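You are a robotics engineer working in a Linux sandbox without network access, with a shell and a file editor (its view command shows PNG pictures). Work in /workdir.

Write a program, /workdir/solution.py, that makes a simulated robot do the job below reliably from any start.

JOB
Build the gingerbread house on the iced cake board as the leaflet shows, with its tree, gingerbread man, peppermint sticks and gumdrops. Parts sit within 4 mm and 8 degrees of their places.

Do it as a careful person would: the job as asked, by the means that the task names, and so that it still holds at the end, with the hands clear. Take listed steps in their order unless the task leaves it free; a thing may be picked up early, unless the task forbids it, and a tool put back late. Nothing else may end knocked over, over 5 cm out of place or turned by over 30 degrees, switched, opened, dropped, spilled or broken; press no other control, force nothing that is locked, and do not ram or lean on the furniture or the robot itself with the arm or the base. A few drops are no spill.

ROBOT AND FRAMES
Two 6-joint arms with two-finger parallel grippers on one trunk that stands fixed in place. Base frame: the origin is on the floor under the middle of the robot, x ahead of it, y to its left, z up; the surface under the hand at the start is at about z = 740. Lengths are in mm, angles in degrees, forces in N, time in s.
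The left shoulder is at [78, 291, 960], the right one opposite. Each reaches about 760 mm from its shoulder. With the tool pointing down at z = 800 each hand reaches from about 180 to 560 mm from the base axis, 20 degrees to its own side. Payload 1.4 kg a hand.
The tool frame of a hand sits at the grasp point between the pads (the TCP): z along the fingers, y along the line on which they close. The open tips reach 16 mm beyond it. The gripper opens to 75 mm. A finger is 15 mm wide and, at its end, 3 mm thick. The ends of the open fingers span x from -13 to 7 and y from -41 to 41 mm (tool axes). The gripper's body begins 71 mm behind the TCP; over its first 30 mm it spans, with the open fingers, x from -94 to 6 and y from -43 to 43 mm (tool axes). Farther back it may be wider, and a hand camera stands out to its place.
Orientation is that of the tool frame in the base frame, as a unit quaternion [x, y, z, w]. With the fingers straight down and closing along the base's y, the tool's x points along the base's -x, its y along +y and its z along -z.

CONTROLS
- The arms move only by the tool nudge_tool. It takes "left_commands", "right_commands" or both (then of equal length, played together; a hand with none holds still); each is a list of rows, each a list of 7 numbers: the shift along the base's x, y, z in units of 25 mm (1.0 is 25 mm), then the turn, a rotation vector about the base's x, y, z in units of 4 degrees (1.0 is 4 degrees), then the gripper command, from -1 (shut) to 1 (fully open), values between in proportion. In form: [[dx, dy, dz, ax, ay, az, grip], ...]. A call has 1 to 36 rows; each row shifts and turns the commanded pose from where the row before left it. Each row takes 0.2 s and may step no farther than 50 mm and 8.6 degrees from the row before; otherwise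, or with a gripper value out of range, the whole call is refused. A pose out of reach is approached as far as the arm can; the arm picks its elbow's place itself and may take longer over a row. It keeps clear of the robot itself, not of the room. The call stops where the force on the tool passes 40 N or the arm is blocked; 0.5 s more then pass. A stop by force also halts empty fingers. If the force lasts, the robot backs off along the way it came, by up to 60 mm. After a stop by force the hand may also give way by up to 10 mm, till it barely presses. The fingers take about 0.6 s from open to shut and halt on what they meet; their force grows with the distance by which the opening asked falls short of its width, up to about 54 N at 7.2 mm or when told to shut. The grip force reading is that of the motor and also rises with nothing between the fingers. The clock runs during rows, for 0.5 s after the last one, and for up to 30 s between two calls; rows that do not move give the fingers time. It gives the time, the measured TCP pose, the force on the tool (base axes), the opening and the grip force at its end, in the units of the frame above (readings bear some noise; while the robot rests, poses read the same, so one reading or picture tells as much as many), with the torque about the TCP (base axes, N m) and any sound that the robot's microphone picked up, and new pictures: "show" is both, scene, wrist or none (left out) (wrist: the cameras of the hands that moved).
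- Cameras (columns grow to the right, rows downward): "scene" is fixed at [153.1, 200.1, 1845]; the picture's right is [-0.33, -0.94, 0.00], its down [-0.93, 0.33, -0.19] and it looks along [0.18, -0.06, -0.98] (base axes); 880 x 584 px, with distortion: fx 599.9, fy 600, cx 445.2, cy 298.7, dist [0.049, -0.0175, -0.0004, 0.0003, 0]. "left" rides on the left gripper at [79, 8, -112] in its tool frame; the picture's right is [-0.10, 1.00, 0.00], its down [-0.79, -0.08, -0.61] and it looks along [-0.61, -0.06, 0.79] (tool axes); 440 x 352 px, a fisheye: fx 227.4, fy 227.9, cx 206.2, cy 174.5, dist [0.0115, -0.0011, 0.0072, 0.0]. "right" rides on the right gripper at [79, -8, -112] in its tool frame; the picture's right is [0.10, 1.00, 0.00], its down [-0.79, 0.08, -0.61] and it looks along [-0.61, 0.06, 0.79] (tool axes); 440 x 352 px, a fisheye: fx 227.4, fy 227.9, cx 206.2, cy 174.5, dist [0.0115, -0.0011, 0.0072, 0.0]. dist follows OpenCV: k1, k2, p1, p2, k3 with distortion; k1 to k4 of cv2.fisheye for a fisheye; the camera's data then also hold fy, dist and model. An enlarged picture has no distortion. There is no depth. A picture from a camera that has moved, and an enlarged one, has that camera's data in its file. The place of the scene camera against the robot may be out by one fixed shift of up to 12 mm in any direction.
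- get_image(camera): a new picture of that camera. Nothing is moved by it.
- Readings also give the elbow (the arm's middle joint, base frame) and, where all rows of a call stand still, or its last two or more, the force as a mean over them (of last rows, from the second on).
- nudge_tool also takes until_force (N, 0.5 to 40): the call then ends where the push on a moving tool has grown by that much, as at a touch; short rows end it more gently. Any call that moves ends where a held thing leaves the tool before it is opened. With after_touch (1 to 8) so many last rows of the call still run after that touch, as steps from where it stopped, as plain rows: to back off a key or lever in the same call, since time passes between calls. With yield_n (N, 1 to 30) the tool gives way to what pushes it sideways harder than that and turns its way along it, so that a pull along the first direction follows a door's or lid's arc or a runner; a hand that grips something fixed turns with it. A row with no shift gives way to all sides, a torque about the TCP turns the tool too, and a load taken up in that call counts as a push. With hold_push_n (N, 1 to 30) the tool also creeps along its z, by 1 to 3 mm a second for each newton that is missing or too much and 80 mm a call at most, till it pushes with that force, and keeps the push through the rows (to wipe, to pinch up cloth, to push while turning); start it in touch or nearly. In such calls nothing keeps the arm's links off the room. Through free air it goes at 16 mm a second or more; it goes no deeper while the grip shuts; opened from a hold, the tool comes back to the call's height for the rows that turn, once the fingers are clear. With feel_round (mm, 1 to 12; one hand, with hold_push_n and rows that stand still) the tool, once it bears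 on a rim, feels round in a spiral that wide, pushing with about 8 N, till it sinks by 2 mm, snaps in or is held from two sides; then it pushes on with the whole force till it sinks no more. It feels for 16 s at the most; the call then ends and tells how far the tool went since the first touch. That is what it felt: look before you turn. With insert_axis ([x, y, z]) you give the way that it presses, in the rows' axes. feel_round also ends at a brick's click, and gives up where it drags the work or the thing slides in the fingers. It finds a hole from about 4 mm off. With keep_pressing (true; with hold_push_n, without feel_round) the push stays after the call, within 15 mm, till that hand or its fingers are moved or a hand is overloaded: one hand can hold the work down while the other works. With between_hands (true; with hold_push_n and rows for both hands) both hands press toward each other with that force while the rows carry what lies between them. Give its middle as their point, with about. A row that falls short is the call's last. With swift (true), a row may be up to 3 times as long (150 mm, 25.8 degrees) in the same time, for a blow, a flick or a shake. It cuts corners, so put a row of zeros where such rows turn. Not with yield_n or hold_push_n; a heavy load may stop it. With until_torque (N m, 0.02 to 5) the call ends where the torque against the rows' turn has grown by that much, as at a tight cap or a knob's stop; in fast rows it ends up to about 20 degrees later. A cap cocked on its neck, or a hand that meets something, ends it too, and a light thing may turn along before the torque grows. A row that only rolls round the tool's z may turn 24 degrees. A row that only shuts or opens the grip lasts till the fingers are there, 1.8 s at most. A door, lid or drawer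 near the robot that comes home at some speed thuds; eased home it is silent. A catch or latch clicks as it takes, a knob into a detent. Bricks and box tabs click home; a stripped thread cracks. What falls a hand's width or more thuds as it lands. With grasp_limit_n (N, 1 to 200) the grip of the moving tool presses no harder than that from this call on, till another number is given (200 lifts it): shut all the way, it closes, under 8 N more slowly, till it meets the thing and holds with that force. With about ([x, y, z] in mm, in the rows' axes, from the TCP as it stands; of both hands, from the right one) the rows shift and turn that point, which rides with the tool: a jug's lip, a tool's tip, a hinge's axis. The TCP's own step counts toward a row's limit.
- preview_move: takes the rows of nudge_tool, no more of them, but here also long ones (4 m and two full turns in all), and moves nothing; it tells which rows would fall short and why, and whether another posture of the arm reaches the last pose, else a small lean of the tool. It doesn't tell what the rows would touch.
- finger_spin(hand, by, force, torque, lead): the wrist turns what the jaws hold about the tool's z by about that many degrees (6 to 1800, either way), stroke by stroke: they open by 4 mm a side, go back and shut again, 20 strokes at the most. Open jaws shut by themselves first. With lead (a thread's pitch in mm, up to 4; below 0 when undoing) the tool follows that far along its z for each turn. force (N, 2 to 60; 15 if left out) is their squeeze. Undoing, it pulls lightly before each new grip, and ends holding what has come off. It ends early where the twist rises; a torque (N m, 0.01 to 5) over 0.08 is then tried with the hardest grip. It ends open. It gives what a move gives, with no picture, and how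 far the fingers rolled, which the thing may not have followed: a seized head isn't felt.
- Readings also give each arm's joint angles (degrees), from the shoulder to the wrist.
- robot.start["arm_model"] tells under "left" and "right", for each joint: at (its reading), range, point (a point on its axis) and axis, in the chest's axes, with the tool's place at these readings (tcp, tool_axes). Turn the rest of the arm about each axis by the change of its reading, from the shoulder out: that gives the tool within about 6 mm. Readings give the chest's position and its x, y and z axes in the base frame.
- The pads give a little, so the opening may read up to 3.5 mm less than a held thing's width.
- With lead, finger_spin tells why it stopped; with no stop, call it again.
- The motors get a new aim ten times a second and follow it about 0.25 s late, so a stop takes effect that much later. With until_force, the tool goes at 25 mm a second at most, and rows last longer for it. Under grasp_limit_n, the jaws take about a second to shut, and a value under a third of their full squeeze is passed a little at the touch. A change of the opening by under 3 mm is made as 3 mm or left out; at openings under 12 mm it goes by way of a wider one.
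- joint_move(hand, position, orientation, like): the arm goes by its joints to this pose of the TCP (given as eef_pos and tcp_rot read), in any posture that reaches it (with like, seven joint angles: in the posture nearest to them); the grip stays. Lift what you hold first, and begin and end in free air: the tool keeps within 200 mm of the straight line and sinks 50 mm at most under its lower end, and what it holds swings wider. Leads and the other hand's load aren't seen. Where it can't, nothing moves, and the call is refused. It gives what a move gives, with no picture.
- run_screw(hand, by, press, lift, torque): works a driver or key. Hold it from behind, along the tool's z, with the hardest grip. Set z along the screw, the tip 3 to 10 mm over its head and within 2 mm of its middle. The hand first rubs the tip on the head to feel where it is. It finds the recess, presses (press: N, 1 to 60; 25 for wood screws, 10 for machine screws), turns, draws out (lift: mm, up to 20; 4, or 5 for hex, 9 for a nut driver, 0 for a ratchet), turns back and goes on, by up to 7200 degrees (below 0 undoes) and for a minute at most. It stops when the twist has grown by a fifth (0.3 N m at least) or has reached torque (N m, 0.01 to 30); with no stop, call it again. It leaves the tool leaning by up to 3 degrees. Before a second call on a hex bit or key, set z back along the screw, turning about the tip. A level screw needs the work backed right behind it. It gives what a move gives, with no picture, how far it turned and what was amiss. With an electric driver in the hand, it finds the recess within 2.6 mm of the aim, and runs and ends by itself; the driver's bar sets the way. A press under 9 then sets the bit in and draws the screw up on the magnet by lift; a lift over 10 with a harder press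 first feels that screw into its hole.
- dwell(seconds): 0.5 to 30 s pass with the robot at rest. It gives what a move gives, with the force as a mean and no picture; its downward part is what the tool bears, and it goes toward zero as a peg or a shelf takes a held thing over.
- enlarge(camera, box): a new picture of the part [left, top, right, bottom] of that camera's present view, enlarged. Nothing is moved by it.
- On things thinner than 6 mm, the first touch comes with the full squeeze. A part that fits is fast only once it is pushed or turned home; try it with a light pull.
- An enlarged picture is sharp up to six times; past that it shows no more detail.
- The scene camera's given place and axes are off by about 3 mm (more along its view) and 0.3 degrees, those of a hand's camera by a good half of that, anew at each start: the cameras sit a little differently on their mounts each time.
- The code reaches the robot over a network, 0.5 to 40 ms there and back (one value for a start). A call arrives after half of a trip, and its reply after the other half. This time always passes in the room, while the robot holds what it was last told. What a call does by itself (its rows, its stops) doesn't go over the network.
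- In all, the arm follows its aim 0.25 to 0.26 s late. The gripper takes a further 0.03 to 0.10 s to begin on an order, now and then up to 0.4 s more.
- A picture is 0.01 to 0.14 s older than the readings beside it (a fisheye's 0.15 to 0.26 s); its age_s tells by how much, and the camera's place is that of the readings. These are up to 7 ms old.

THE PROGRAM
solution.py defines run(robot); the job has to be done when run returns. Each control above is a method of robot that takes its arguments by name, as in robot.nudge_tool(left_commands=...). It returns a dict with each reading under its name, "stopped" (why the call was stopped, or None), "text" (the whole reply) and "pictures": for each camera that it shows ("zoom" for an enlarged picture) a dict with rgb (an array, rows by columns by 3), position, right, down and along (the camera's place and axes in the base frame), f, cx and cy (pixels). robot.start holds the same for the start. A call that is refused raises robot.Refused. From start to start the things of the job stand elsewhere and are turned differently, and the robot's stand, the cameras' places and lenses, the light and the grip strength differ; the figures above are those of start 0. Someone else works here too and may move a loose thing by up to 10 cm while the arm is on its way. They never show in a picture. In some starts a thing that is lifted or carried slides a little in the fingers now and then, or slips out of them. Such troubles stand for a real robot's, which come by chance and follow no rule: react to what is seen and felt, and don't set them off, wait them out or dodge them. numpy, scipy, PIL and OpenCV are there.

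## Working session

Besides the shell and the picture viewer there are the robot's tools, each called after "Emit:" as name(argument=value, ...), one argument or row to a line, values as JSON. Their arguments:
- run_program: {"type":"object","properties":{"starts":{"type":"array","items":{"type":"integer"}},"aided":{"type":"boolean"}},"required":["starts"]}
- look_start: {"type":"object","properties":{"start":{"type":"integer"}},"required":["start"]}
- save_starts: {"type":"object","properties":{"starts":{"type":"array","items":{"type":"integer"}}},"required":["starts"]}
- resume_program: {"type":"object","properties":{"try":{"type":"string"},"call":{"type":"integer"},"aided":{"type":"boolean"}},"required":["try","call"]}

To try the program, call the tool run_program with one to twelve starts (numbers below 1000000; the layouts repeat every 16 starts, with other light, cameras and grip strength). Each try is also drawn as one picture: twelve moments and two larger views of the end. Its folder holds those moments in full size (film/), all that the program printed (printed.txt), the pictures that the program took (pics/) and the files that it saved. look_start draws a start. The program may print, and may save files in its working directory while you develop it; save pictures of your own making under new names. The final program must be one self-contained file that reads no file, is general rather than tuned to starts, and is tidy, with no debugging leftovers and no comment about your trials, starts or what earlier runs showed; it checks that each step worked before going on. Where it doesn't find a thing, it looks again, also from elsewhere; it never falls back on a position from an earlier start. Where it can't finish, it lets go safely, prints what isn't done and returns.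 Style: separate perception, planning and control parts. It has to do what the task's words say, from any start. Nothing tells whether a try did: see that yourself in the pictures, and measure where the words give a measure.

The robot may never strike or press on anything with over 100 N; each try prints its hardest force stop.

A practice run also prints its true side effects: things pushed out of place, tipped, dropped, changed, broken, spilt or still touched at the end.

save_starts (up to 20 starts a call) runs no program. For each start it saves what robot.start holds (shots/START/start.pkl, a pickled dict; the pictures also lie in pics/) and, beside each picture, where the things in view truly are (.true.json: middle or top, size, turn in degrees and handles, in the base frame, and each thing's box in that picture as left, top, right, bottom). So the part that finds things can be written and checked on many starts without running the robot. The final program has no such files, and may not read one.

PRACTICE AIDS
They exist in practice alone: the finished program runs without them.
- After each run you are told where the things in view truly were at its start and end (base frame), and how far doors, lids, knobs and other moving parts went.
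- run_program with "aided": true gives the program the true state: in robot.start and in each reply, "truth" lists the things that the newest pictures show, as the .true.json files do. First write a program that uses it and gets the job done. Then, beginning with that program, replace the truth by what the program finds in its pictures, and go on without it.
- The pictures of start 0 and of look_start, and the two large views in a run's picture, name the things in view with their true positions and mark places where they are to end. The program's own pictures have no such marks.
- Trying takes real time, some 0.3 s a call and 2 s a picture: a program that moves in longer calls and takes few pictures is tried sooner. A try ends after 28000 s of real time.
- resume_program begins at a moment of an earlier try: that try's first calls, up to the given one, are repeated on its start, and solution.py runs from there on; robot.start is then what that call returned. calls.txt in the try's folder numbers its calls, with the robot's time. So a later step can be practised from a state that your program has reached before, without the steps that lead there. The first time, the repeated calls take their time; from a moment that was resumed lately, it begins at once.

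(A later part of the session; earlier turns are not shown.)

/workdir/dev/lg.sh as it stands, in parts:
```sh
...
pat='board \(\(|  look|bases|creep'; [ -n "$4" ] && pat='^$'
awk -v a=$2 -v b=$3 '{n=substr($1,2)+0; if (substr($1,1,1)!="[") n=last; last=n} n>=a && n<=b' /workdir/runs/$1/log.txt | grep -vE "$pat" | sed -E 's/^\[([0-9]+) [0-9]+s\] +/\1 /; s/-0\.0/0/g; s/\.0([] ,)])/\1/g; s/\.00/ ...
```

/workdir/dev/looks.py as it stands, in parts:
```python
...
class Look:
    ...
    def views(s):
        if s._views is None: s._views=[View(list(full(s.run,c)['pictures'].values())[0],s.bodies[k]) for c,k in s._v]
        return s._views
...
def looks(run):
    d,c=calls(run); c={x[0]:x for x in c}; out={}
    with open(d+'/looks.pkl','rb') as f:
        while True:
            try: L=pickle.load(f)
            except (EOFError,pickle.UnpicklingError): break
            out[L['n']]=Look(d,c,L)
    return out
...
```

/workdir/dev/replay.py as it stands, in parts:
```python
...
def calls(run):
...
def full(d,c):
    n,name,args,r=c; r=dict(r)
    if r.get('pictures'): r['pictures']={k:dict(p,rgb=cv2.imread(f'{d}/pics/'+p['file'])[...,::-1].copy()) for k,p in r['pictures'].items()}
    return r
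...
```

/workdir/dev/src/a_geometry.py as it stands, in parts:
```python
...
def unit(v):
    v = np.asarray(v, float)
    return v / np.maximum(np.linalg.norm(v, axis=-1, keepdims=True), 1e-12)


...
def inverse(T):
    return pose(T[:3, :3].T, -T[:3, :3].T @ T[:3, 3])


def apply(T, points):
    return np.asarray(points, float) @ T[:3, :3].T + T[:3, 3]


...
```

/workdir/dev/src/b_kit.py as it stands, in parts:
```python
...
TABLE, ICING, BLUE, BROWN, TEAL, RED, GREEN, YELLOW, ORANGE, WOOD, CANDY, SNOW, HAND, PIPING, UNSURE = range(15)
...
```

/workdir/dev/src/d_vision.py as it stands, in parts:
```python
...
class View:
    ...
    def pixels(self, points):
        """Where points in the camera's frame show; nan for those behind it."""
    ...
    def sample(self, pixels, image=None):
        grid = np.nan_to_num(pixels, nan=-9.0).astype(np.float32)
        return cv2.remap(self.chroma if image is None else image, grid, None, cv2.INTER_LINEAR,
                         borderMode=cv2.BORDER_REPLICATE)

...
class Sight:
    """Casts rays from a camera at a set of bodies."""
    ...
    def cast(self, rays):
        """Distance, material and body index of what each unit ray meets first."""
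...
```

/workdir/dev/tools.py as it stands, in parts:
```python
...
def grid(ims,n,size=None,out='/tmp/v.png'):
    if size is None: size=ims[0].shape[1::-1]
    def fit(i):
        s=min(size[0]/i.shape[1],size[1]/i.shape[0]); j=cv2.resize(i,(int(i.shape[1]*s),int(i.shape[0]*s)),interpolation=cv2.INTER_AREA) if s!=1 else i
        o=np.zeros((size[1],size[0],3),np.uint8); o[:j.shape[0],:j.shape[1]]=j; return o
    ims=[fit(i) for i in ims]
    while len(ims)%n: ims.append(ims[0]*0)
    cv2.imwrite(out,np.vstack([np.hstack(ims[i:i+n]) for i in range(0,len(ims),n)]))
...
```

```bash
cd /workdir/dev; cat src/j_plan.py src/m_job.py
```

```text
from i_space import *

# ======================================================================================
# Planning: which hand takes a part, and how
# ======================================================================================

DOWN = turn(Y, 180)
PAD_DEPTH = 7.0
# Where the middle of the pads may lie on a part: (x, z) in its frame, and the same mirrored.
GRIP_SPOTS = {"wall": [(0, 42), (20, 42), (0, 51)], "window gable": [(0, 84), (24, 70)], "doorway gable": [(0, 82), (24, 68)],
              "door": [], "man": [(0, 34), (0, 44)], "lower tree half": [(0, 31), (12, 43), (11, 63)],
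              "upper tree half": [(14, 43), (18, 41), (13, 64)], "roof": [(0, 16)], "chimney": [(0, 39)], "stick": [(0, 48)],
              **dict.fromkeys(GUMDROPS, [(0, 13.5)])}
# Grips from edge to edge: their height and span. The thin door breaks if it is taken by its faces.
EDGE_GRIPS = {"door": (32, 29.8), "lower tree half": (61.5, 35.2), "upper tree half": (61.5, 35.2)}
# How far over its axis a lying part is taken, so that the fingertips have room.
LYING_LIFT = {"stick": 5.0, "chimney": 0.0, **dict.fromkeys(GUMDROPS, 3.0)}
LIFT_OUT = 32.0
# By how much the fingers are opened beyond a part's width.
PICK_MARGINS, PLACE_MARGIN = (20.0, 10.0), 9.5
LEAST_CLEARANCE = 1.0
# A transfer that costs more than this is at the edge of the arm's range; one that cannot be made counts as so much.
STRAINED, IMPOSSIBLE, RELAY = 5.6, 40.0, 1.0
# The ways in which the board may be drawn into better reach: x, y and turn.
BOARD_SHIFTS = [(*(42 * turn(Z, way)[:2, 0]), yaw) for way in (180, 155, 205, 120, 240) for yaw in (0, 12, -12, 24, -24)]


class Grasp:
    """The tool's pose in a part's frame, with the width between the fingers and how awkward it is."""

    def __init__(self, x, z, yaw, tilt, width, cost=0.0):
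        self.local = shift(x, 0, z) @ turn(Z, yaw) @ turn(Y, tilt) @ DOWN @ shift(z=-PAD_DEPTH)
        self.width, self.cost = width, cost + (tilt / 35) ** 2 + (x / 30) ** 2


@lru_cache(maxsize=None)
def grasps(name, lying=False):
    tilts = range(-60, 61, 5)
    if name == "board":
        return [Grasp(HOUSE[0] + WALL_SPACING / 2, 11.5, yaw, tilt, 21) for yaw, tilt in product((90, 270), tilts)]
    spots = sorted({(side * x, z) for x, z in GRIP_SPOTS[name] for side in (1, -1)})
    if lying:
        spots = [(-LYING_LIFT[name], z) for _, z in spots]
    if name in COOKIES:
        widths = {0: COOKIE, 180: COOKIE}
    elif name == "chimney":
        widths = {0: 30, 90: 36, 180: 30, 270: 36}
    else:
        widths = dict.fromkeys(range(0, 360, 180 if lying else 15), 10 if name == "stick" else 19.5)
    # A roof that is pinched along the ridge has its slots too close together.
    costs = {yaw: 2 * np.cos(np.radians(yaw)) ** 2 * (name == "roof") for yaw in widths}
    found = [Grasp(x, z, yaw, tilt, widths[yaw], costs[yaw]) for (x, z), yaw, tilt in product(spots, widths, tilts)]
    if name in EDGE_GRIPS:
        found += [Grasp(0, EDGE_GRIPS[name][0], yaw, tilt, EDGE_GRIPS[name][1], 2.5) for yaw, tilt in product((90, 270), tilts)]
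    points = surface(SHAPES[name], 4.0)[0]
    return [g for g in found if apply(inverse(g.local), points)[:, 2].min() > -54]


def strain(arm, poses):
    """How hard tool poses are on an arm: small well inside its range, infinite outside."""
    postures = arm.linkage.posture(poses)
    low, high = arm.limits.T
    room = np.minimum(postures - low, high - postures) - LIMIT_MARGIN
    with np.errstate(invalid="ignore", over="ignore"):
        return np.where(np.all(room > 0, axis=-1), 2 * np.exp(-room / np.radians([8, 8, 12, 2, 8, 8])).sum(axis=-1), np.inf)


def raised(T, heights, direction):
    """One or many poses, moved by each of the heights; the heights run along a new first axis."""
    moved = np.array([T] * len(heights))
    moved[..., :3, 3] += np.multiply.outer(heights, np.broadcast_to(direction, T[..., :3, 3].shape))
    return moved


def way_out(part, T):
    """The direction in which the tool, at one or many poses, lifts a part; a gumdrop may stand close under the mount."""
    if part.parent:
        return part.upright
    return -T[..., :3, 2] if part.name in GUMDROPS and not part.lies else Z


class Transfer:
    """A way to move one part: the arm, the grasp, the part's lean as it is taken, and its place on the step's site."""

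    def __init__(self, part, step, arm, grasp, lean, place, cost=0.0):
        self.part, self.step, self.arm, self.grasp, self.lean, self.place, self.cost = part, step, arm, grasp, lean, place, cost
        self.margin, self.last, self.back = PICK_MARGINS[0], self, None

    def pick_pose(self, height=0.0):
        T = self.part.world @ turn(X, self.lean) @ self.grasp.local
        return shift(*(height * way_out(self.part, T))) @ T

    @property
    def way_out(self):
        return way_out(self.part, self.pick_pose())


def reachable_transfers(arms, part, step, site):
    """All transfers that the arms can reach with the step's site at that pose, the easiest first."""
    options = grasps(part.name, part.lies)
    G, own = np.array([g.local for g in options]), np.array([g.cost for g in options])
    leans = (0, -3, 3, -6, 6, -9, 9, -11, 11) if part.name in COOKIES else (0,)
    found, poses = [], [part.world @ turn(X, lean) @ G for lean in leans]
    for arm in arms:
        picks = np.array([strain(arm, raised(T, (0, LIFT_OUT), way_out(part, T))).max(axis=0) + (lean / 6) ** 2
                          for lean, T in zip(leans, poses)])
        for place in step.places:
            T = site @ place
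            costs = own + picks.min(axis=0) + strain(arm, raised(T @ G, (0, step.entry + 14), T[:3, 2])).max(axis=0)
            found += [Transfer(part, step, arm, options[i], leans[picks[:, i].argmin()], place, costs[i]) for i in np.nonzero(costs < 99)[0]]
    return sorted(found, key=lambda transfer: transfer.cost)


def hidden_share(scene, transfer):
    """How much of a part the mount hides from the camera of the hand that comes for it."""
    eyes = (raised(transfer.pick_pose(), (0, 45, 100), transfer.way_out) @ transfer.arm.camera.local)[:, None, :3, 3]
    rays = np.linspace(eyes, apply(transfer.part.world, transfer.part.corners()), 30)
    return np.mean(off_mount(apply(inverse(scene.mount.world), rays)).min(axis=0) < 4)


def plan_transfer(scene, part, step):
    """The transfer that is easiest on the arm and leaves the hand most room; None if there is none."""
    spaces = {arm: Space(scene, arm, without=[part], other_postures=[]) for arm in scene.arms}

    def crowding(arm, poses, gap):
        room = spaces[arm].clearance(arm.linkage.posture(poses), gap).min()
        return 4 * np.exp(-(room - LEAST_CLEARANCE) / 3) if room > LEAST_CLEARANCE else np.inf

    picks, best, tried, site = {}, None, 0, (step.site or scene.board).world
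    for transfer in reachable_transfers(scene.arms, part, step, site):
        if best and (transfer.cost > best.cost or tried > 150):
            break
        arm, grasp, T = transfer.arm, transfer.grasp, site @ transfer.place
        if (part, arm, grasp) in scene.failed:
            continue
        if (arm, grasp) not in picks:
            way, unseen = raised(transfer.pick_pose(), (3, 18, LIFT_OUT), transfer.way_out), 8 * hidden_share(scene, transfer)
            picks[arm, grasp] = min((crowding(arm, way, grasp.width + margin) + 1.5 * i + unseen, margin)
                                    for i, margin in enumerate(PICK_MARGINS))
        cost, transfer.margin = picks[arm, grasp]
        if np.isfinite(cost):
            transfer.cost += cost + crowding(arm, raised(T @ grasp.local, (3, 15, 35), T[:3, 2]), grasp.width + PLACE_MARGIN)
            tried += 1
            if transfer.cost < (best.cost if best else np.inf):
                best = transfer
    return best


def parking(scene, part, site, place):
    """The step of putting a part down in a rack or holder, or on the table."""
    if site in (None, scene.ground):
        return Step(part.name, place, ((5, 0),), drop=7.0, site=scene.ground)
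    return Step(part.name, place, ((9, 1) if part.name in COOKIES else (12, 0),), site=site)


def table_places(scene, part):
    """Steps that put a part down at clear spots of the table, those nearest to the robot's middle first."""
    others, spots = Space(scene, scene.arms[0], without=[part]).tree, []
    radius = max(np.linalg.norm(SHAPES[part.name].triangles[..., :2], axis=-1).max() + 15, 50)
    for spot in sorted(product(range(250, 451, 20), range(-420, 421, 20)), key=np.linalg.norm):
        apart = all(np.linalg.norm(np.subtract(spot, other)) > 90 for other in spots)
        if apart and scene.on_table(spot) and others.query((*spot, TABLE_Z))[0] > radius:
            spots.append(spot)
    return [parking(scene, part, None, shift(*spot, TABLE_Z)) for spot in spots[:8]]


def free_places(scene, part):
    """Where a part can be put down, to be taken up again in another way."""
    if part.name in STANDING:
        return table_places(scene, part)[:4]
    racks = dict.fromkeys([part.parent, *scene.named("wide rack")] if part.name in COOKIES else [])
    slots = [(rack, slot) for rack in racks for _, slot in PACKED.get(rack.name, ())]
    return [parking(scene, part, rack, slot) for rack, slot in slots
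            if all(b.parent is not rack or gap_between(b.local, slot)[0] > 20 for b in scene.things)]


def ways_back(scene, transfer):
    """Transfers for a held part that does not go into its place: back to where it was, or else on to the table."""
    part, arm, grasp = transfer.part, transfer.arm, transfer.grasp
    ways = [Transfer(part, stop, arm, grasp, 0, place, strain(arm, place @ grasp.local))
            for stop in table_places(scene, part) for place in stop.places]
    easiest = sorted((way for way in ways if way.cost < IMPOSSIBLE), key=lambda way: way.cost)[:3]
    return [transfer.back, *easiest] if transfer.back else easiest


def plan_part(scene, part, step):
    """The best transfer of a part to its place, or else to where it can be taken up again and then brought there."""
    best = plan_transfer(scene, part, step)
    for stop in free_places(scene, part) if not best or best.cost > STRAINED + RELAY else ():
        first = plan_transfer(scene, part, stop)
        if first:
            with scene.supposing(part, stop.site, first.place):
                first.last = plan_transfer(scene, part, step)
            first.cost = max(first.cost, first.last.cost, STRAINED - RELAY) + RELAY if first.last else np.inf
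            best = first if first.cost < (best.cost if best else np.inf) else best
    return best


def plan_group(scene, steps, taken=()):
    """Transfers for as many of the steps as can be done, in the best order and with the best choice of parts."""
    plans = [[]]
    for step in steps:
        for part in scene.loose(step.name):
            first = None if part in taken else plan_part(scene, part, step)
            if first:
                with scene.supposing(part, scene.board, first.last.place):
                    plans.append([first, *plan_group(scene, [s for s in steps if s is not step], (*taken, part))])
    return min(plans, key=lambda plan: (-len(plan), sum(transfer.cost for transfer in plan)))


def rehearse(scene, groups, most=np.inf):
    """How far the transfers of the whole job go beyond what is easy on the arms; it gives up beyond most."""
    excess = 0.0
    with ExitStack() as supposed:
        for steps in groups:
            plan = plan_group(scene, steps)
            excess += sum(max(transfer.cost - STRAINED + 1, 0) ** 2 for transfer in plan) + IMPOSSIBLE * (len(steps) - len(plan))
            if excess > most:
                break
            for transfer in plan:
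                supposed.enter_context(scene.supposing(transfer.part, scene.board, transfer.last.place))
    return excess


def plan_board_shift(scene, groups):
    """A transfer that draws the board a little way to where the job is easier; None if it stands well enough."""
    board, best, least = scene.board, None, rehearse(scene, groups) - 2
    others = np.vstack([apply(b.world, surface(b.mesh, 4.0)[0]) for b in scene.things if b is not board])
    log("rehearsed", least + 2)
    for x, y, yaw in BOARD_SHIFTS:
        place = inverse(board.world) @ shift(x, y) @ board.world @ turn(Z, yaw)
        passed = np.vstack([apply(inverse(board.world @ blend(np.eye(4), place, share)), others) for share in (0.3, 0.6, 1)])
        clear = np.all(np.any(np.abs(passed[:, :2]) > BOARD_HALF - 2, axis=1))
        transfer = plan_transfer(scene, board, Step("board", place)) if least > 0 and clear else None
        if transfer:
            with scene.supposing(board, None, board.world @ place):
                excess = rehearse(scene, groups, least)
            log("  shifted", x, y, yaw, transfer.cost, excess)
            if excess < least:
                best, least = transfer, excess - 0.5
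    return best
from l_handle import *

# ======================================================================================
# The job: step by step, with other tries where a step fails
# ======================================================================================


def back_off(arm):
    """Lifts a hand straight up, as far as it readily goes."""
    postures = np.array(arm.line(shift(z=60) @ arm.tool.world))
    reached = np.cumprod(within_limits(arm, postures, 0.2)) > 0
    if reached.any():
        arm.follow((postures[reached], CAREFUL_PACE))


def free_hand(scene, transfer):
    """After a failed try: a held part is put back or down, and the hand is opened and lifted. Tells whether it lost one."""
    arm = transfer.arm
    for way in ways_back(scene, transfer) if holds(arm, transfer) else ():
        with suppress(Trouble):
            set_down(scene, way)
            return False
        if not holds(arm, transfer):
            break
    slipped = bool(arm.held)
    if slipped:
        let_go(scene, arm, scene.ground)
    opening = max(transfer.grasp.width + transfer.margin, arm.gap)
    for move in (arm.relax, lambda: arm.grip(opening), lambda: back_off(arm)):
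        with suppress(Trouble):
            move()
    return slipped


def find_fallen(scene, part, seats=()):
    """A part that slips out just over a seat drops into it; else it is sought on the table and the board."""
    scene.fallen.add(part)
    for seat in filter(None, seats):
        site = seat.step.site or scene.board
        if site is not scene.ground and gap_between(part.world, site.world @ seat.place)[0] < seat.step.entry + 5:
            part.parent, part.local = site, seat.place
            return
    part.parent, part.local = None, shift(*part.position[:2], TABLE_Z - 200)
    if part.name in COOKIES:
        raise Trouble(f"the {part.name} has fallen flat")
    search(scene, part)


def attempt(scene, transfer, action):
    """Tells whether the action worked; if not, it leaves things ready for another try."""
    try:
        action()
        return True
    except Trouble as trouble:
        log("TROUBLE", type(trouble).__name__, trouble)
        if free_hand(scene, transfer):
            find_fallen(scene, transfer.part, (transfer.back, transfer))
        elif isinstance(trouble, Fallen):
            find_fallen(scene, transfer.part)
        elif isinstance(trouble, Lost):
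            search(scene, trouble.thing)
        elif not isinstance(trouble, Moved):
            scene.failed.add((transfer.part, transfer.arm, transfer.grasp))
        scene.note_far_edge()
        return False


def bring_board_near(scene, groups):
    for _ in range(3):
        if scene.places: return  # DEV
        transfer = plan_board_shift(scene, groups)
        if not transfer or attempt(scene, transfer, lambda: draw_board(scene, transfer)):
            return


def build(scene, steps):
    """Does one of the steps, and gives it."""
    for least in (0.5, 0.5, 0.5, 0.45, 0.4, 0.35, 0.3):
        plan = plan_group(scene, steps)
        if not plan:
            raise Trouble(f"the {steps[0].name} is out of reach")
        transfer = plan[0]
        log("PLAN", transfer.part.name, transfer.arm.hand, round(transfer.cost, 1), transfer.lean, transfer.margin, transfer.grasp.local[:3, 2:].T, "RELAY" * (transfer.last is not transfer))
        if attempt(scene, transfer, lambda: (pick(scene, transfer, least), set_down(scene, transfer))) and transfer.step in steps:
            return transfer.step
    raise Trouble(f"the {steps[0].name} does not stay in its place")


def build_all(scene, groups):
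    """Takes the steps that are done out of their groups; a step is left out if one that it builds on is."""
    missing = set()
    for steps in groups:
        try:
            while steps and missing.isdisjoint(steps[0].bases):
                steps.remove(build(scene, steps))
        except Trouble as trouble:
            log("GIVEN UP", trouble)
            print("Giving up a step:", trouble)
        missing.update(step.name for step in steps)


def run(robot):
    scene, groups = Scene([Arm(robot, hand) for hand in ("left", "right")]), leaflet()
    try:
        survey(scene)
        groups = leaflet()  # DEV
        bring_board_near(scene, groups)
        build_all(scene, groups)
    except Trouble as trouble:
        log("STOPPED", trouble)
        print("Stopping:", trouble)
    for arm in scene.arms:
        with suppress(Trouble):
            travel(scene, arm, PARKED)
    undone = [step.name for steps in groups for step in steps]
    log("DONE", undone, true_all(scene))
    print("Not done: " + ", ".join(undone) if undone else "The house is built.")
```

```bash
cd /workdir/dev; ls /workdir/runs | tail -40 | tr '\n' ' '; cat > /tmp/cap.py <<'E'
from looks import *
import builtins; builtins.log=lambda *a: None
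for run in sys.argv[1:]:
    Ls=looks(run); done=0
    for n,L in Ls.items():
        root=L.freeb[-1]
        if root.name=='chimney' and len(L.freeb)==2 and root.parent is None and L.free[root][0]<6 and not root.lies and done<2:
            v=L.views[0]; S=Sight(v.camera,L.others); done+=1
            c=np.array([(-18,-15,47),(18,-15,47),(18,15,47),(-18,15,47.)]); res=[]
            for a,b in zip(c,np.roll(c,1,0)):
                m=np.linspace(a,b,9)[2:-2]; out=unit(((a+b)/2)*(1,1,0))
                T=inverse(v.camera.world)@root.world
                pi,po=apply(T,m-3*out),apply(T,m+5*out)
                mat=S.cast(unit(po))[1]
                d=v.sample(v.pixels(pi)[None])[0]-v.sample(v.pixels(po)[None])[0]
                if (mat==TABLE).all(): res.append(np.round(d.mean(0),2))
            print(run,n,*res)
E
cp /tmp/cap.py cap.py; ./py cap.py $(cd /workdir/runs; ls -d 038_* 047_*) 2>&1 | tail -40; rm cap.py
```

```text
029_start33 029_start34 029_start35 029_start36 029_start40 029_start41 029_start42 029_start45 029_start46 030_start41 031_start41 032_start41 033_start33 034_start33 035_start41 036_start41 037_start41 038_start49 038_start51 038_start52 038_start53 038_start54 038_start55 038_start58 038_start59 038_start60 038_start63 039_start55 040_start33 041_start33 042_start33 043_start55 044_start55 045_start55 046_start52 047_start49 047_start51 047_start52 047_start53 047_start58 038_start49 870 [-0.02 -0.08  0.34] [ 0.   -0.05  0.61] [ 0.01 -0.04  0.61]
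038_start49 872 [-0.05 -0.12 -0.17] [-0.02 -0.1  -0.17] [-0.02 -0.03 -0.13]
038_start51 729 [-0.04 -0.11  0.18] [-0.02 -0.07  0.19]
038_start51 731 [-0.07 -0.15 -0.38] [-0.06 -0.32 -0.  ] [-0.06 -0.12 -0.48]
038_start53 1023 [0.04 0.01 0.63] [-0.   -0.04  0.83] [-0.05 -0.11  0.44]
038_start53 1025 [0.04 0.04 0.16] [0.04 0.01 0.43] [-0.05 -0.12  0.09]
038_start54 738 [-0.07 -0.15 -0.17] [ 0.01 -0.02  0.24] [ 0.02 -0.04  0.23]
038_start54 740 [-0.02 -0.05 -0.33] [ 0.   -0.02 -0.07] [-0.05 -0.08 -0.51]
038_start55 860 [0.01 0.   0.43] [0.03 0.04 0.66] [0.03 0.05 0.73]
038_start55 862 [ 0.   -0.02  0.1 ] [-0.   -0.03  0.61] [-0.02 -0.04  0.66]
038_start58 767 [ 0.01 -0.    0.16] [ 0.02 -0.01  0.06] [ 0.   -0.03  0.16]
038_start58 769 [ 0.03 -0.01 -0.02] [ 0.   -0.04 -0.06] [ 0.   -0.03 -0.05]
038_start59 791 [-0.02 -0.07  0.18] [-0.01 -0.07  0.6 ] [-0.02 -0.07  0.06]
038_start59 793 [-0.05 -0.09 -0.64] [-0.06 -0.1  -0.8 ]
038_start60 977 [-0.02 -0.09  0.3 ] [ 0.02 -0.05  0.6 ] [ 0.01 -0.05  0.39]
038_start60 979 [ 0.03 -0.01  0.23] [0.03 0.03 0.63] [ 0.02 -0.02  0.06]
038_start63 779 [-0.   -0.06  0.24] [-0.02 -0.09  0.14] [-0.01 -0.05 -0.08]
038_start63 781 [ 0.   -0.03 -0.28] [-0.01 -0.08 -0.04] [ 0.   -0.03 -0.25]
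047_start51 236 [-0.06 -0.13 -0.04] [-0.02 -0.08  0.25] [-0.02 -0.06  0.21]
047_start51 238 [-0.07 -0.13 -0.24] [-0.07 -0.14 -0.53] [-0.07 -0.12 -0.53]
047_start52 316 [ 0.   -0.04  0.82] [-0.04 -0.1   0.42] [-0.06 -0.14  0.42]
047_start52 318 [ 0.01 -0.02  0.72] [-0.01 -0.07  0.42] [-0.05 -0.14  0.3 ]
047_start53 440 [0.03 0.03 0.54] [0.05 0.06 0.45] [-0.03 -0.1   0.84]
047_start53 442 [0.11 0.15 0.28] [0.11 0.14 0.28] [0.08 0.11 0.1 ]
047_start58 300 [0.04 0.04 1.  ] [0.01 0.   0.35] [0.05 0.05 0.5 ]
047_start58 302 [0.05 0.03 0.29] [0.05 0.01 0.29] [0.03 0.02 0.69]
```

```bash
cd /workdir/dev; cat /tmp/exp.py; for s in 52 58; do grep -n "chimney" /workdir/runs/047_start$s/log.txt | cut -c1-230 | sed -E 's/-0\.0/0/g; s/\.0([] ,)])/\1/g' | head -14; done; cat replay.py | head -50
```

```text
_pick = pick
_dropped = set()
def _true(name):
    t = _ROBOT.truth; t = t['things'] if isinstance(t, dict) else t
    return [(x['centre'], x['yaw'], x['tilt']) for x in t if name in x['name']]
def pick(scene, transfer, least):
    part, arm = transfer.part, transfer.arm
    log("PICK", part.name, "lies", part.lies, apply(part.world, part.corners().mean(axis=0)), part.upright, "TRUE", _true(part.name))
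    _pick(scene, transfer, least)
    if part.name in _dropped or part.name == "yellow gumdrop": return
    _dropped.add(part.name)
    rng = np.random.default_rng(int(abs(_ROBOT.start['left_eef_pos'][0]) * 10) + len(_dropped))
    goal = scene.board.world
    for _ in range(60):
        T = arm.tool.world.copy(); T[:2, 3] += rng.uniform(0, 0.8) * (goal - T)[:2, 3]; T[2, 3] = TABLE_Z + rng.uniform(40, 90) + transfer.grasp.local[2, 3]
        T = T @ turn([X, Y][rng.integers(2)], rng.choice([-35, 35]))
        q = arm.linkage.posture(T)
        if within_limits(arm, q) and Space(scene, arm).clearance(q, 40, load_of(arm))[0] > 15 and go_by_route(scene, arm, q, -Z, (12,)): break
    log("DROP", part.name, part.position, part.upright)
    arm.grip(transfer.grasp.width + 20)
    raise Stopped("dropped")
def run(robot):
    scene = Scene([Arm(robot, hand) for hand in ("left", "right")])
    survey(scene)
    groups = _leaflet()
    y = scene.named("yellow gumdrop")[0]
    jobs = [groups[9]] * int(y.position[0] < 215) + [groups[11], groups[12][:1], None]
    for steps in jobs:
        try:
            build(scene, steps or table_places(scene, scene.named("chimney")[0])[:1])
        except Trouble as trouble:
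            log("GIVEN UP", trouble)
    for arm in scene.arms:
        with suppress(Trouble):
            travel(scene, arm, PARKED)
    log("DONE", true_all(scene))
33:[77 145s] seek chimney ((0.87,396,-323,-168,2),(0.85,396,-321,22,2),(0.83,396,-323,-164,2),(0.83,396,-323,15,2),(0.82,396,-322,20,2),(0.81,397,-325,-174,2)) 25
235:[312 473s] PLAN chimney right 0.10 0 20.00 [0 0.1 -1 0 -0.6 46] 
236:[312 473s] PICK chimney lies False [396.4 -323.3 763.5] [0 0 1] TRUE (((410.00,-316.00,763.00),-163.00,0))
237:[314 480s] seek chimney ((0.95,393,-325,-163,2),(0.87,393,-325,16,2),(0.63,392,-321,12,2),(0.61,390,-322,-169,2),(0.55,390,-323,11,2),(0.55,394,-321,-164,2)) 20
238:[314 480s]   look chimney (37,0.95) (37,0.95) hand [-0.1 0 0.3] thing [-4.1 -0.3 0] 4.20
239:[316 485s]   look chimney (40,0.95) (40,0.95) hand [-0.4 0 0.4] thing [-0.1 1.4 0] 0.10
240:[318 487s]   look chimney (44,0.98) (44,0.98) hand [-0.3 0 0.1] thing [0 0.2 0] 0.00
246:[323 490s]   look chimney (42,0.93) (42,0.93) hand [0 0.2 -0.4] thing [0 0 0] 0.00
255:[331 502s] DROP chimney [368.8 -229.2 789.3] [-0.2 0.5 0.8]
257:[336 507s] seek chimney ((0.46,367,-251,90,0),(0.44,362,-251,75,0),(0.44,365,-250,90,0),(0.42,366,-254,176,1),(0.41,366,-253,173,1),(0.38,365,-254,170,1)) 102
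258:[337 507s] seek chimney ((0.44,365,-250,90,0),(0.44,363,-250,75,0),(0.43,366,-249,105,0),(0.42,364,-250,90,0),(0.42,360,-250,60,0),(0.41,366,-254,173,1)) 102
259:[338 507s] seek chimney ((0.51,364,-254,175,1),(0.49,364,-254,174,1),(0.46,365,-254,176,1),(0.45,361,-249,60,0),(0.44,364,-250,90,0),(0.44,364,-250,75,0)) 102
260:[348 563s] seek chimney ((0.28,370,-252,172,1),(0.28,370,-252,172,1),(0.27,370,-252,171,1),(0.23,381,-207,-19,1),(0.23,351,-230,0,0),(0.21,391,-234,-106,1)) 36
261:[350 573s] seek chimney ((0.45,362,-242,169,1),(0.44,364,-249,75,0),(0.44,360,-248,60,0),(0.44,362,-250,47,0),(0.47,362,-259,75,0),(0.42,360,-250,34,0)) 102
30:[79 144s] seek chimney ((0.87,496,-321,-89,2),(0.85,495,-322,79,2),(0.85,495,-322,-99,2),(0.83,496,-322,81,2),(0.74,497,-324,72,2),(0.73,500,-324,171,2)) 28
213:[296 508s] PLAN chimney right 2.10 0 20.00 [0 0.7 -0.7 0 -4.9 43.9] 
214:[296 508s] PICK chimney lies False [496.2 -320.9 763.5] [0 0 1] TRUE (((493.00,-321.00,763.00),81.00,0))
215:[298 517s] seek chimney ((0.88,493,-323,-98,2),(0.88,493,-323,-98,2),(0.84,492,-322,83,2),(0.83,493,-322,-97,2),(0.83,493,-323,-98,2),(0.83,493,-323,-97,2)) 26
216:[298 517s]   look chimney (53,0.83) (53,0.83) hand [0.5 0 0.5] thing [2.2 -2.9 0] 8.60
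217:[300 521s]   look chimney (69,0.99) (69,0.99) hand [-1.4 -0.2 -0.7] thing [-0.8 -1.9 0] 1.00
218:[302 524s]   look chimney (78,0.95) (78,0.95) hand [-0.4 -0.3 -1.1] thing [-0.2 0.3 0] 0.10
225:[308 527s]   look chimney (81,0.95) (81,0.95) hand [-0.3 0.1 -0.5] thing [0 0 0] 0.00
234:[316 542s] DROP chimney [446.6 -75 814.2] [0.2 0.4 0.9]
236:[322 551s] seek chimney ((0.79,455,-79,43,1),(0.78,451,-79,44,1),(0.65,454,-82,49,1),(0.64,456,-78,40,1),(0.70,438,-99,166,2),(0.70,436,-99,167,2)) 98
237:[328 575s] seek chimney ((0.30,476,-90,12,2),(0.29,476,-90,-166,2),(0.28,477,-90,12,2),(0.26,475,-93,10,2),(0.26,478,-87,49,2),(0.26,475,-90,118,2)) 36
238:[330 585s] seek chimney ((0.81,456,-76,42,1),(0.89,481,-108,-129,2),(0.75,453,-77,46,1),(0.72,457,-75,40,1),(0.71,458,-76,41,1),(0.80,481,-107,-142,2)) 102
239:[338 614s] seek chimney ((0.33,456,-84,-45,0),(0.33,456,-85,-45,0),(0.32,452,-84,-58,0),(0.27,476,-91,26,2),(0.28,454,-86,-30,0),(0.26,476,-94,-140,2)) 60
240:[338 614s] GIVEN UP the chimney is out of reach
import sys; sys.path.insert(0,'/workdir/dev')
import pickle,cv2,glob,os,numpy as np
def calls(run):
    d=glob.glob(f'/workdir/runs/{run}')[0]; out=[]
    with open(d+'/calls.pkl','rb') as f:
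        while True:
            try: out.append(pickle.load(f))
            except (EOFError,pickle.UnpicklingError): break
    files=sorted((f for f in os.listdir(d+'/pics') if f.endswith('.png') and not f.startswith('000_')),key=lambda f:int(f.split('_')[0])); i=0
    for n,name,args,r in out:
        for k,p in (r.get('pictures') or {}).items():
            if n==0: p['file']=f'000_{k}.png'
            else: p['file']=files[i]; assert k in files[i]; i+=1
    return d,out
def full(d,c):
    n,name,args,r=c; r=dict(r)
    if r.get('pictures'): r['pictures']={k:dict(p,rgb=cv2.imread(f'{d}/pics/'+p['file'])[...,::-1].copy()) for k,p in r['pictures'].items()}
    return r
class End(BaseException): pass
class Replay:
    """gives the recorded replies in order, whatever is asked"""
    class Refused(Exception): pass
    def __init__(s,run,until=None):
        s.d,s.c=calls(run); s.start=full(s.d,s.c[0]); s.i=0; s.until=until or len(s.c)-1
    def __getattr__(s,name):
        def call(**a):
            s.i+=1
            if s.i>s.until: raise End()
            if s.c[s.i][1]!=name: print('replay diverges at',s.i,name,s.c[s.i][1]); raise End()
            return full(s.d,s.c[s.i])
        return call
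```

```bash
cd /workdir/dev; cat src/i_space.py | sed -n 120,182p; cat recorder.py
```

```text
        ways = [[first, *a, *b[::-1], last] for a in escapes(first) for b in escapes(last)]
        for way in sorted(ways, key=lambda w: np.sum(np.abs(np.diff(w, axis=0))[:, :4].max(axis=1) + 0.1)):
            stops = way[1:-1]
            if np.all(self.clearance(stops, gap, load) >= margin) if stops else True:
                if all(open_leg(tuple(a), tuple(b)) for a, b in zip(way, way[1:])):
                    return stops
        return None


def viewpoints(arm, target, distances, elevations, rolls=(0,), row=80):
    """Postures, with their camera poses, that show the target in the clear upper half of the picture."""
    heading = np.degrees(np.arctan2(*(target - arm.linkage.base)[1::-1]))
    aside = turn(X, np.degrees((row - arm.lens.centre[1]) / arm.lens.f[1]))
    cameras = np.array([shift(*target) @ turn(Z, heading + azimuth + 90) @ turn(X, 90 + elevation) @ turn(Z, roll)
                        @ shift(z=-distance) @ aside for azimuth, elevation, distance, roll
                        in product(range(-120, 121, 20), elevations, distances, rolls)])
    postures = arm.linkage.posture(cameras @ inverse(arm.camera.local))
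    good = within_limits(arm, postures)
    return postures[good], cameras[good]


def load_of(arm):
    """Points of the part that an arm holds, in the tool's frame."""
    return apply(arm.held.local, surface(arm.held.mesh, 8.0)[0]) if arm.held else None


def spread_out(postures, count):
    """So many postures that differ most from each other, in an order that makes a short tour."""
    scaled = postures * (1, 1, 1, 1, 1, 0.6)
    chosen = [int(np.argmin(np.linalg.norm(scaled - scaled.mean(axis=0), axis=1)))]
    while len(chosen) < min(count, len(postures)):
        chosen.append(int(np.linalg.norm(scaled[:, None] - scaled[chosen], axis=2).min(axis=1).argmax()))
    tour = [chosen.pop(0)]
    while chosen:
        tour.append(chosen.pop(int(np.abs(scaled[chosen] - scaled[tour[-1]]).max(axis=1).argmin())))
    return postures[tour]


def watching_postures(scene, arm, points, normals, lowest=0.0, other_postures=None, count=14):
    """Postures from which an arm's camera shows much of a surface, the best first; long normals count for more."""
    middle = points.mean(axis=0)
    nearest = max(210, 2.2 * np.linalg.norm(points - middle, axis=1).max())
    postures, cameras = viewpoints(arm, middle, nearest + np.array([0, 60, 120, 190]), (20, 30, 40, 50, 62, 75), (-35, 0, 35))
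    postures, cameras = np.vstack([postures, arm.posture]), np.concatenate([cameras, arm.camera.world[None]])
    eyes = cameras[:, :3, 3]
    facing = np.maximum(unit(eyes - middle) @ normals.T, 0)
    pixels = arm.lens.pixels(np.einsum("nji,nj->ni", cameras[:, :3, :3], middle - eyes))
    framed = np.all(np.abs(pixels - (arm.lens.centre[0], 80)) < (120, 45), axis=1)
    framed &= arm.linkage.tool(postures)[:, 2, 3] > lowest
    ease = framed * (1 - 0.08 * np.abs(postures - arm.posture).max(axis=1)) / np.sqrt(np.linalg.norm(eyes - middle, axis=1))
    ease[-1] *= 1.25
    space, found, tried = Space(scene, arm, other_postures=other_postures), [], []
    bodies = [b for b in scene.near(middle) if b not in arm.parts]
    for i in np.argsort(-ease * facing.mean(axis=1)):
        if len(found) == count or ease[i] <= 0:
            break
        if all(np.linalg.norm(eyes[i] - eyes[k]) > 60 for k in tried) and space.clearance(postures[i], arm.gap)[0] > 25:
            rays = apply(inverse(cameras[i]), points)
            shown = Sight(Body("camera", cameras[i]), bodies).cast(unit(rays))[0] > np.linalg.norm(rays, axis=1) - 2
            tried.append(i)
            if np.sum(facing[i] * shown) > 0.15 * np.sum(facing[i]):
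                found.append((ease[i] * np.mean(facing[i] * shown), i))
    return [postures[i] for _, i in sorted(found, reverse=True)]


# ---------------- development only ----------------
import pickle as _pickle, sys as _sys, traceback as _tb, time as _time
class _Recorder:
    def __init__(s, robot):
        s._r, s.start, s.Refused, s.n = robot, robot.start, robot.Refused, 0
        s._f = open('calls.pkl', 'wb'); s._dump('start', {}, robot.start); s.clock = 0; s.base = 0; s.truth = robot.start.get('truth')
    def _dump(s, name, args, reply):
        light = dict(reply)
        if 'pictures' in light: light['pictures'] = {k: {a: b for a, b in p.items() if a != 'rgb'} for k, p in light['pictures'].items()}
        _pickle.dump((s.n, name, args, light), s._f); s._f.flush()
    def __getattr__(s, name):
        def call(**args):
            s.n += 1
            reply = getattr(s._r, name)(**args); s._dump(name, args, reply); s.clock = reply.get('clock', s.clock)
            if reply.get('truth'):
                t = reply['truth']; t = t['things'] if isinstance(t, dict) else t; names = {x['name'] for x in t}
                old = s.truth or []; old = old['things'] if isinstance(old, dict) else old
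                s.truth = t + [x for x in old if sum(y['name'] == x['name'] for y in t) < sum(y['name'] == x['name'] for y in old) and all(np.linalg.norm(np.subtract(y['centre'], x['centre'])) > 6 or y['name'] != x['name'] or ('tree' in x['name'] and abs((y['yaw'] - x['yaw'] + 90) % 180 - 90) > 45) for y in t)]
            return reply
        return call
_LOG = None; _ROBOT = None
def _f(a):
    if isinstance(a, (float, np.floating)): return f'{a:.2f}'
    if isinstance(a, np.ndarray): return '[' + ' '.join(f'{v:.1f}' for v in a.ravel()) + ']'
    if isinstance(a, (list, tuple)): return '(' + ','.join(_f(v) for v in a) + ')'
    return str(a)
def log(*a):
    print(f'[{_ROBOT.n} {_ROBOT.clock:.0f}s]', *map(_f, a), file=_LOG, flush=True)
def degrees_of(T):
    v = pose_twist(T); v[3:] = np.degrees(v[3:]); return v
_SCENE = None
_view_init = View.__init__
def _numbered(s, picture, camera):
    _view_init(s, picture, camera); s.n = _ROBOT.n if _ROBOT else 0
View.__init__ = _numbered
def _bodies():
    return [*_SCENE.things, _SCENE.mount, *(b for a in _SCENE.arms for b in (*a.parts, a.camera))]
def show(fit, views):
    import os
    B = _bodies(); ix = lambda b: B.index(b) if b in B else None
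    with open('looks.pkl', 'ab') as f:
        _pickle.dump(dict(n=_ROBOT.n, bodies=[(b.name, b.local, ix(b.parent), _SCENE.places.get(b)) for b in B], views=[(v.n, ix(v.camera)) for v in views],
                          free=[ix(b) for b in fit.free], start=fit.start, prior=np.diag(fit.prior) ** -0.5, watched=sorted({ix(o.body) for o in fit.outlines}), truth=_ROBOT.truth,
                          tints=[_SCENE.tints.get(a) for a in _SCENE.arms]), f)
    os.makedirs('fits', exist_ok=True); ims = []
    for view in views:
        im = np.clip(view.rgb[..., ::-1] * (150 / max(np.percentile(view.rgb, 80), 30)), 0, 255).astype('u1').copy()
        for o in fit.outlines:
            if o.view is not view: continue
            px = view.pixels(apply(inverse(view.camera.world) @ o.body.world, o.points))
            for p, mi, w in zip(px, o.misses(), o.weight):
                if np.isfinite(p).all() and np.abs(p).max() < 2000:
                    cv2.circle(im, tuple(np.round(p * 16).astype(int).tolist()), 14, (0, 255, 0) if w > 0.3 and abs(mi) < 1.8 else (0, 0, 255), -1, cv2.LINE_AA, 4)
        pad = np.zeros((440, 440, 3), 'u1'); pad[:im.shape[0], :im.shape[1]] = im[:440, :440]; ims.append(pad)
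    cv2.imwrite(f'fits/{_ROBOT.n:04d}.jpg', np.hstack(ims))
def true_place(part, transfer):
    if getattr(getattr(transfer, "step", None), "site", None): return None
    t = _ROBOT.truth
    if not t: return None
    t = t['things'] if isinstance(t, dict) else t
    b = [x for x in t if 'board' in x['name']]
    if b: _ROBOT.board = b[0]
    b = _ROBOT.board; B = inverse(shift(*b['centre'][:2], 750) @ turn(Z, b['yaw'])); c = apply(transfer.place, part.corners().mean(axis=0))
    key = part.name.split()[-1] if 'tree' not in part.name else 'tree'
    t = [x for x in t if key in x['name']]
    if not t: return None
    x = min(t, key=lambda x: np.linalg.norm(apply(B, x['centre']) - c))
    return transfer.place[:3, :3].T @ (apply(B, x['centre']) - c), int((x['yaw'] - b['yaw'] + 45) % 90 - 45), x['tilt']
def true_all(scene):
    class T: pass
    out = []
    for part, place in scene.places.items():
        T.place = place; t = true_place(part, T)
        out.append(f"\n    {part.name}: {_f(t)}")
    return ''.join(out)
def _key(r):
    return np.r_[r['left_eef_pos'], r['right_eef_pos'], r['left_joint angles'], r['right_joint angles'], r['clock'] / 10]
def checkpoint(scene):
    reply = _ROBOT.dwell(seconds=0.5)
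    state = dict(things=[(b.name, b.local, scene.things.index(b.parent) if b.parent in scene.things else None, scene.places.get(b)) for b in scene.things],
                 arms=[(a.aim, a.offsets, a.bias, a.sag, a.opening, a.camera.local, scene.tints[a]) for a in scene.arms], far=scene.far_edge, table=scene.table, mount=scene.mount.local,
                 start=_ROBOT.first, n=_ROBOT.n, truth=_ROBOT.truth, extra={k: v for k, v in scene.__dict__.items() if k in ('board_start',)})
    _pickle.dump(state, open(f'state_{_ROBOT.n}.pkl', 'wb')); np.save(f'state_{_ROBOT.n}.npy', _key(reply)); log('STATE', _ROBOT.n, 'cpu', _time.process_time())
_STATE = None
def _resume(robot):
    global _STATE
    import glob
    robot.first = robot.start
    if robot.start['clock'] < 1: return
    d, f = min((np.linalg.norm(np.load(f) - _key(robot.start)), f) for f in sorted(glob.glob('/workdir/runs/*/state_*.npy'), reverse=True))
    _STATE = _pickle.load(open(f[:-3] + 'pkl', 'rb')); robot.first = _STATE['start']; robot.n = _STATE['n']; robot.truth = _STATE['truth']
    robot.now, robot.start = robot.start, robot.first
    log('resumed', f, d)
def resumed(scene):
    global _SCENE
    state, _SCENE = _STATE, scene
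    if not state: return None
    scene.things = [Body(n, T, SHAPES[n]) for n, T, p, _ in state['things']]; scene.board = scene.things[0]; scene.unseen = []; scene.far_edge = state['far']
    scene.table, scene.mount.local = state['table'], state['mount']; scene.__dict__.update(state['extra'])
    for b, (n, T, p, place) in zip(scene.things, state['things']):
        b.parent = None if p is None else scene.things[p]
        if place is not None: scene.places[b] = place
    for a, s in zip(scene.arms, state['arms']):
        a.aim, a.offsets, a.bias, a.sag, a.opening, a.camera.local, scene.tints[a] = s; a._note(_ROBOT.now); a.wanted = a.read
    return scene
_survey, _leaflet, _build = survey, leaflet, build
def survey(scene):
    if not resumed(scene): _survey(scene)
def leaflet():
    if not _SCENE: return _leaflet()
    return [[s for s in g if not any(b.name == s.name and any(np.allclose(place, p) for p in s.places) for b, place in _SCENE.places.items())] for g in _leaflet()]
def build(scene, steps):
    checkpoint(scene); return _build(scene, steps)
_run = run
def run(robot):
    global _LOG, _ROBOT
    np.set_printoptions(suppress=True, precision=2, linewidth=200)
    _ROBOT = _Recorder(robot); _LOG = open('log.txt', 'w')
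    _resume(_ROBOT)
    try: _run(_ROBOT)
    except Exception:
        _tb.print_exc(file=_LOG); _LOG.flush(); print("CRASH", _tb.format_exc().splitlines()[-1])
```

```bash
cd /workdir/dev; cat > raw.py <<'E'
"""raw.py RUN a-b [RUN a-b ...]: contact sheet of the pictures"""
from replay import *
from tools import grid
ims=[]
for run,w in zip(sys.argv[1::2],sys.argv[2::2]):
    d,C=calls(run); a,_,b=w.partition('-')
    for c in C:
        if int(a)<=c[0]<=int(b or a) and c[3].get('pictures'):
            im=list(full(d,c)['pictures'].values())[0]['rgb'][...,::-1]
            im=np.clip(im*(150/max(np.percentile(im,80),30)),0,255).astype('u1'); pad=np.zeros((440,440,3),'u1'); pad[:im.shape[0],:im.shape[1]]=im[:440,:440]
            cv2.putText(pad,f'{run[-2:]}:{c[0]}',(4,18),0,0.6,(0,255,255),2); ims.append(pad)
n=len(ims); grid(ims,min(n,5 if n>12 else 4 if n>6 else 3),(440,440) if n<=6 else (360,360) if n<=12 else (300,300))
E
./py raw.py 047_start52 336-348 047_start58 322-328
```

```text
(no output)
```

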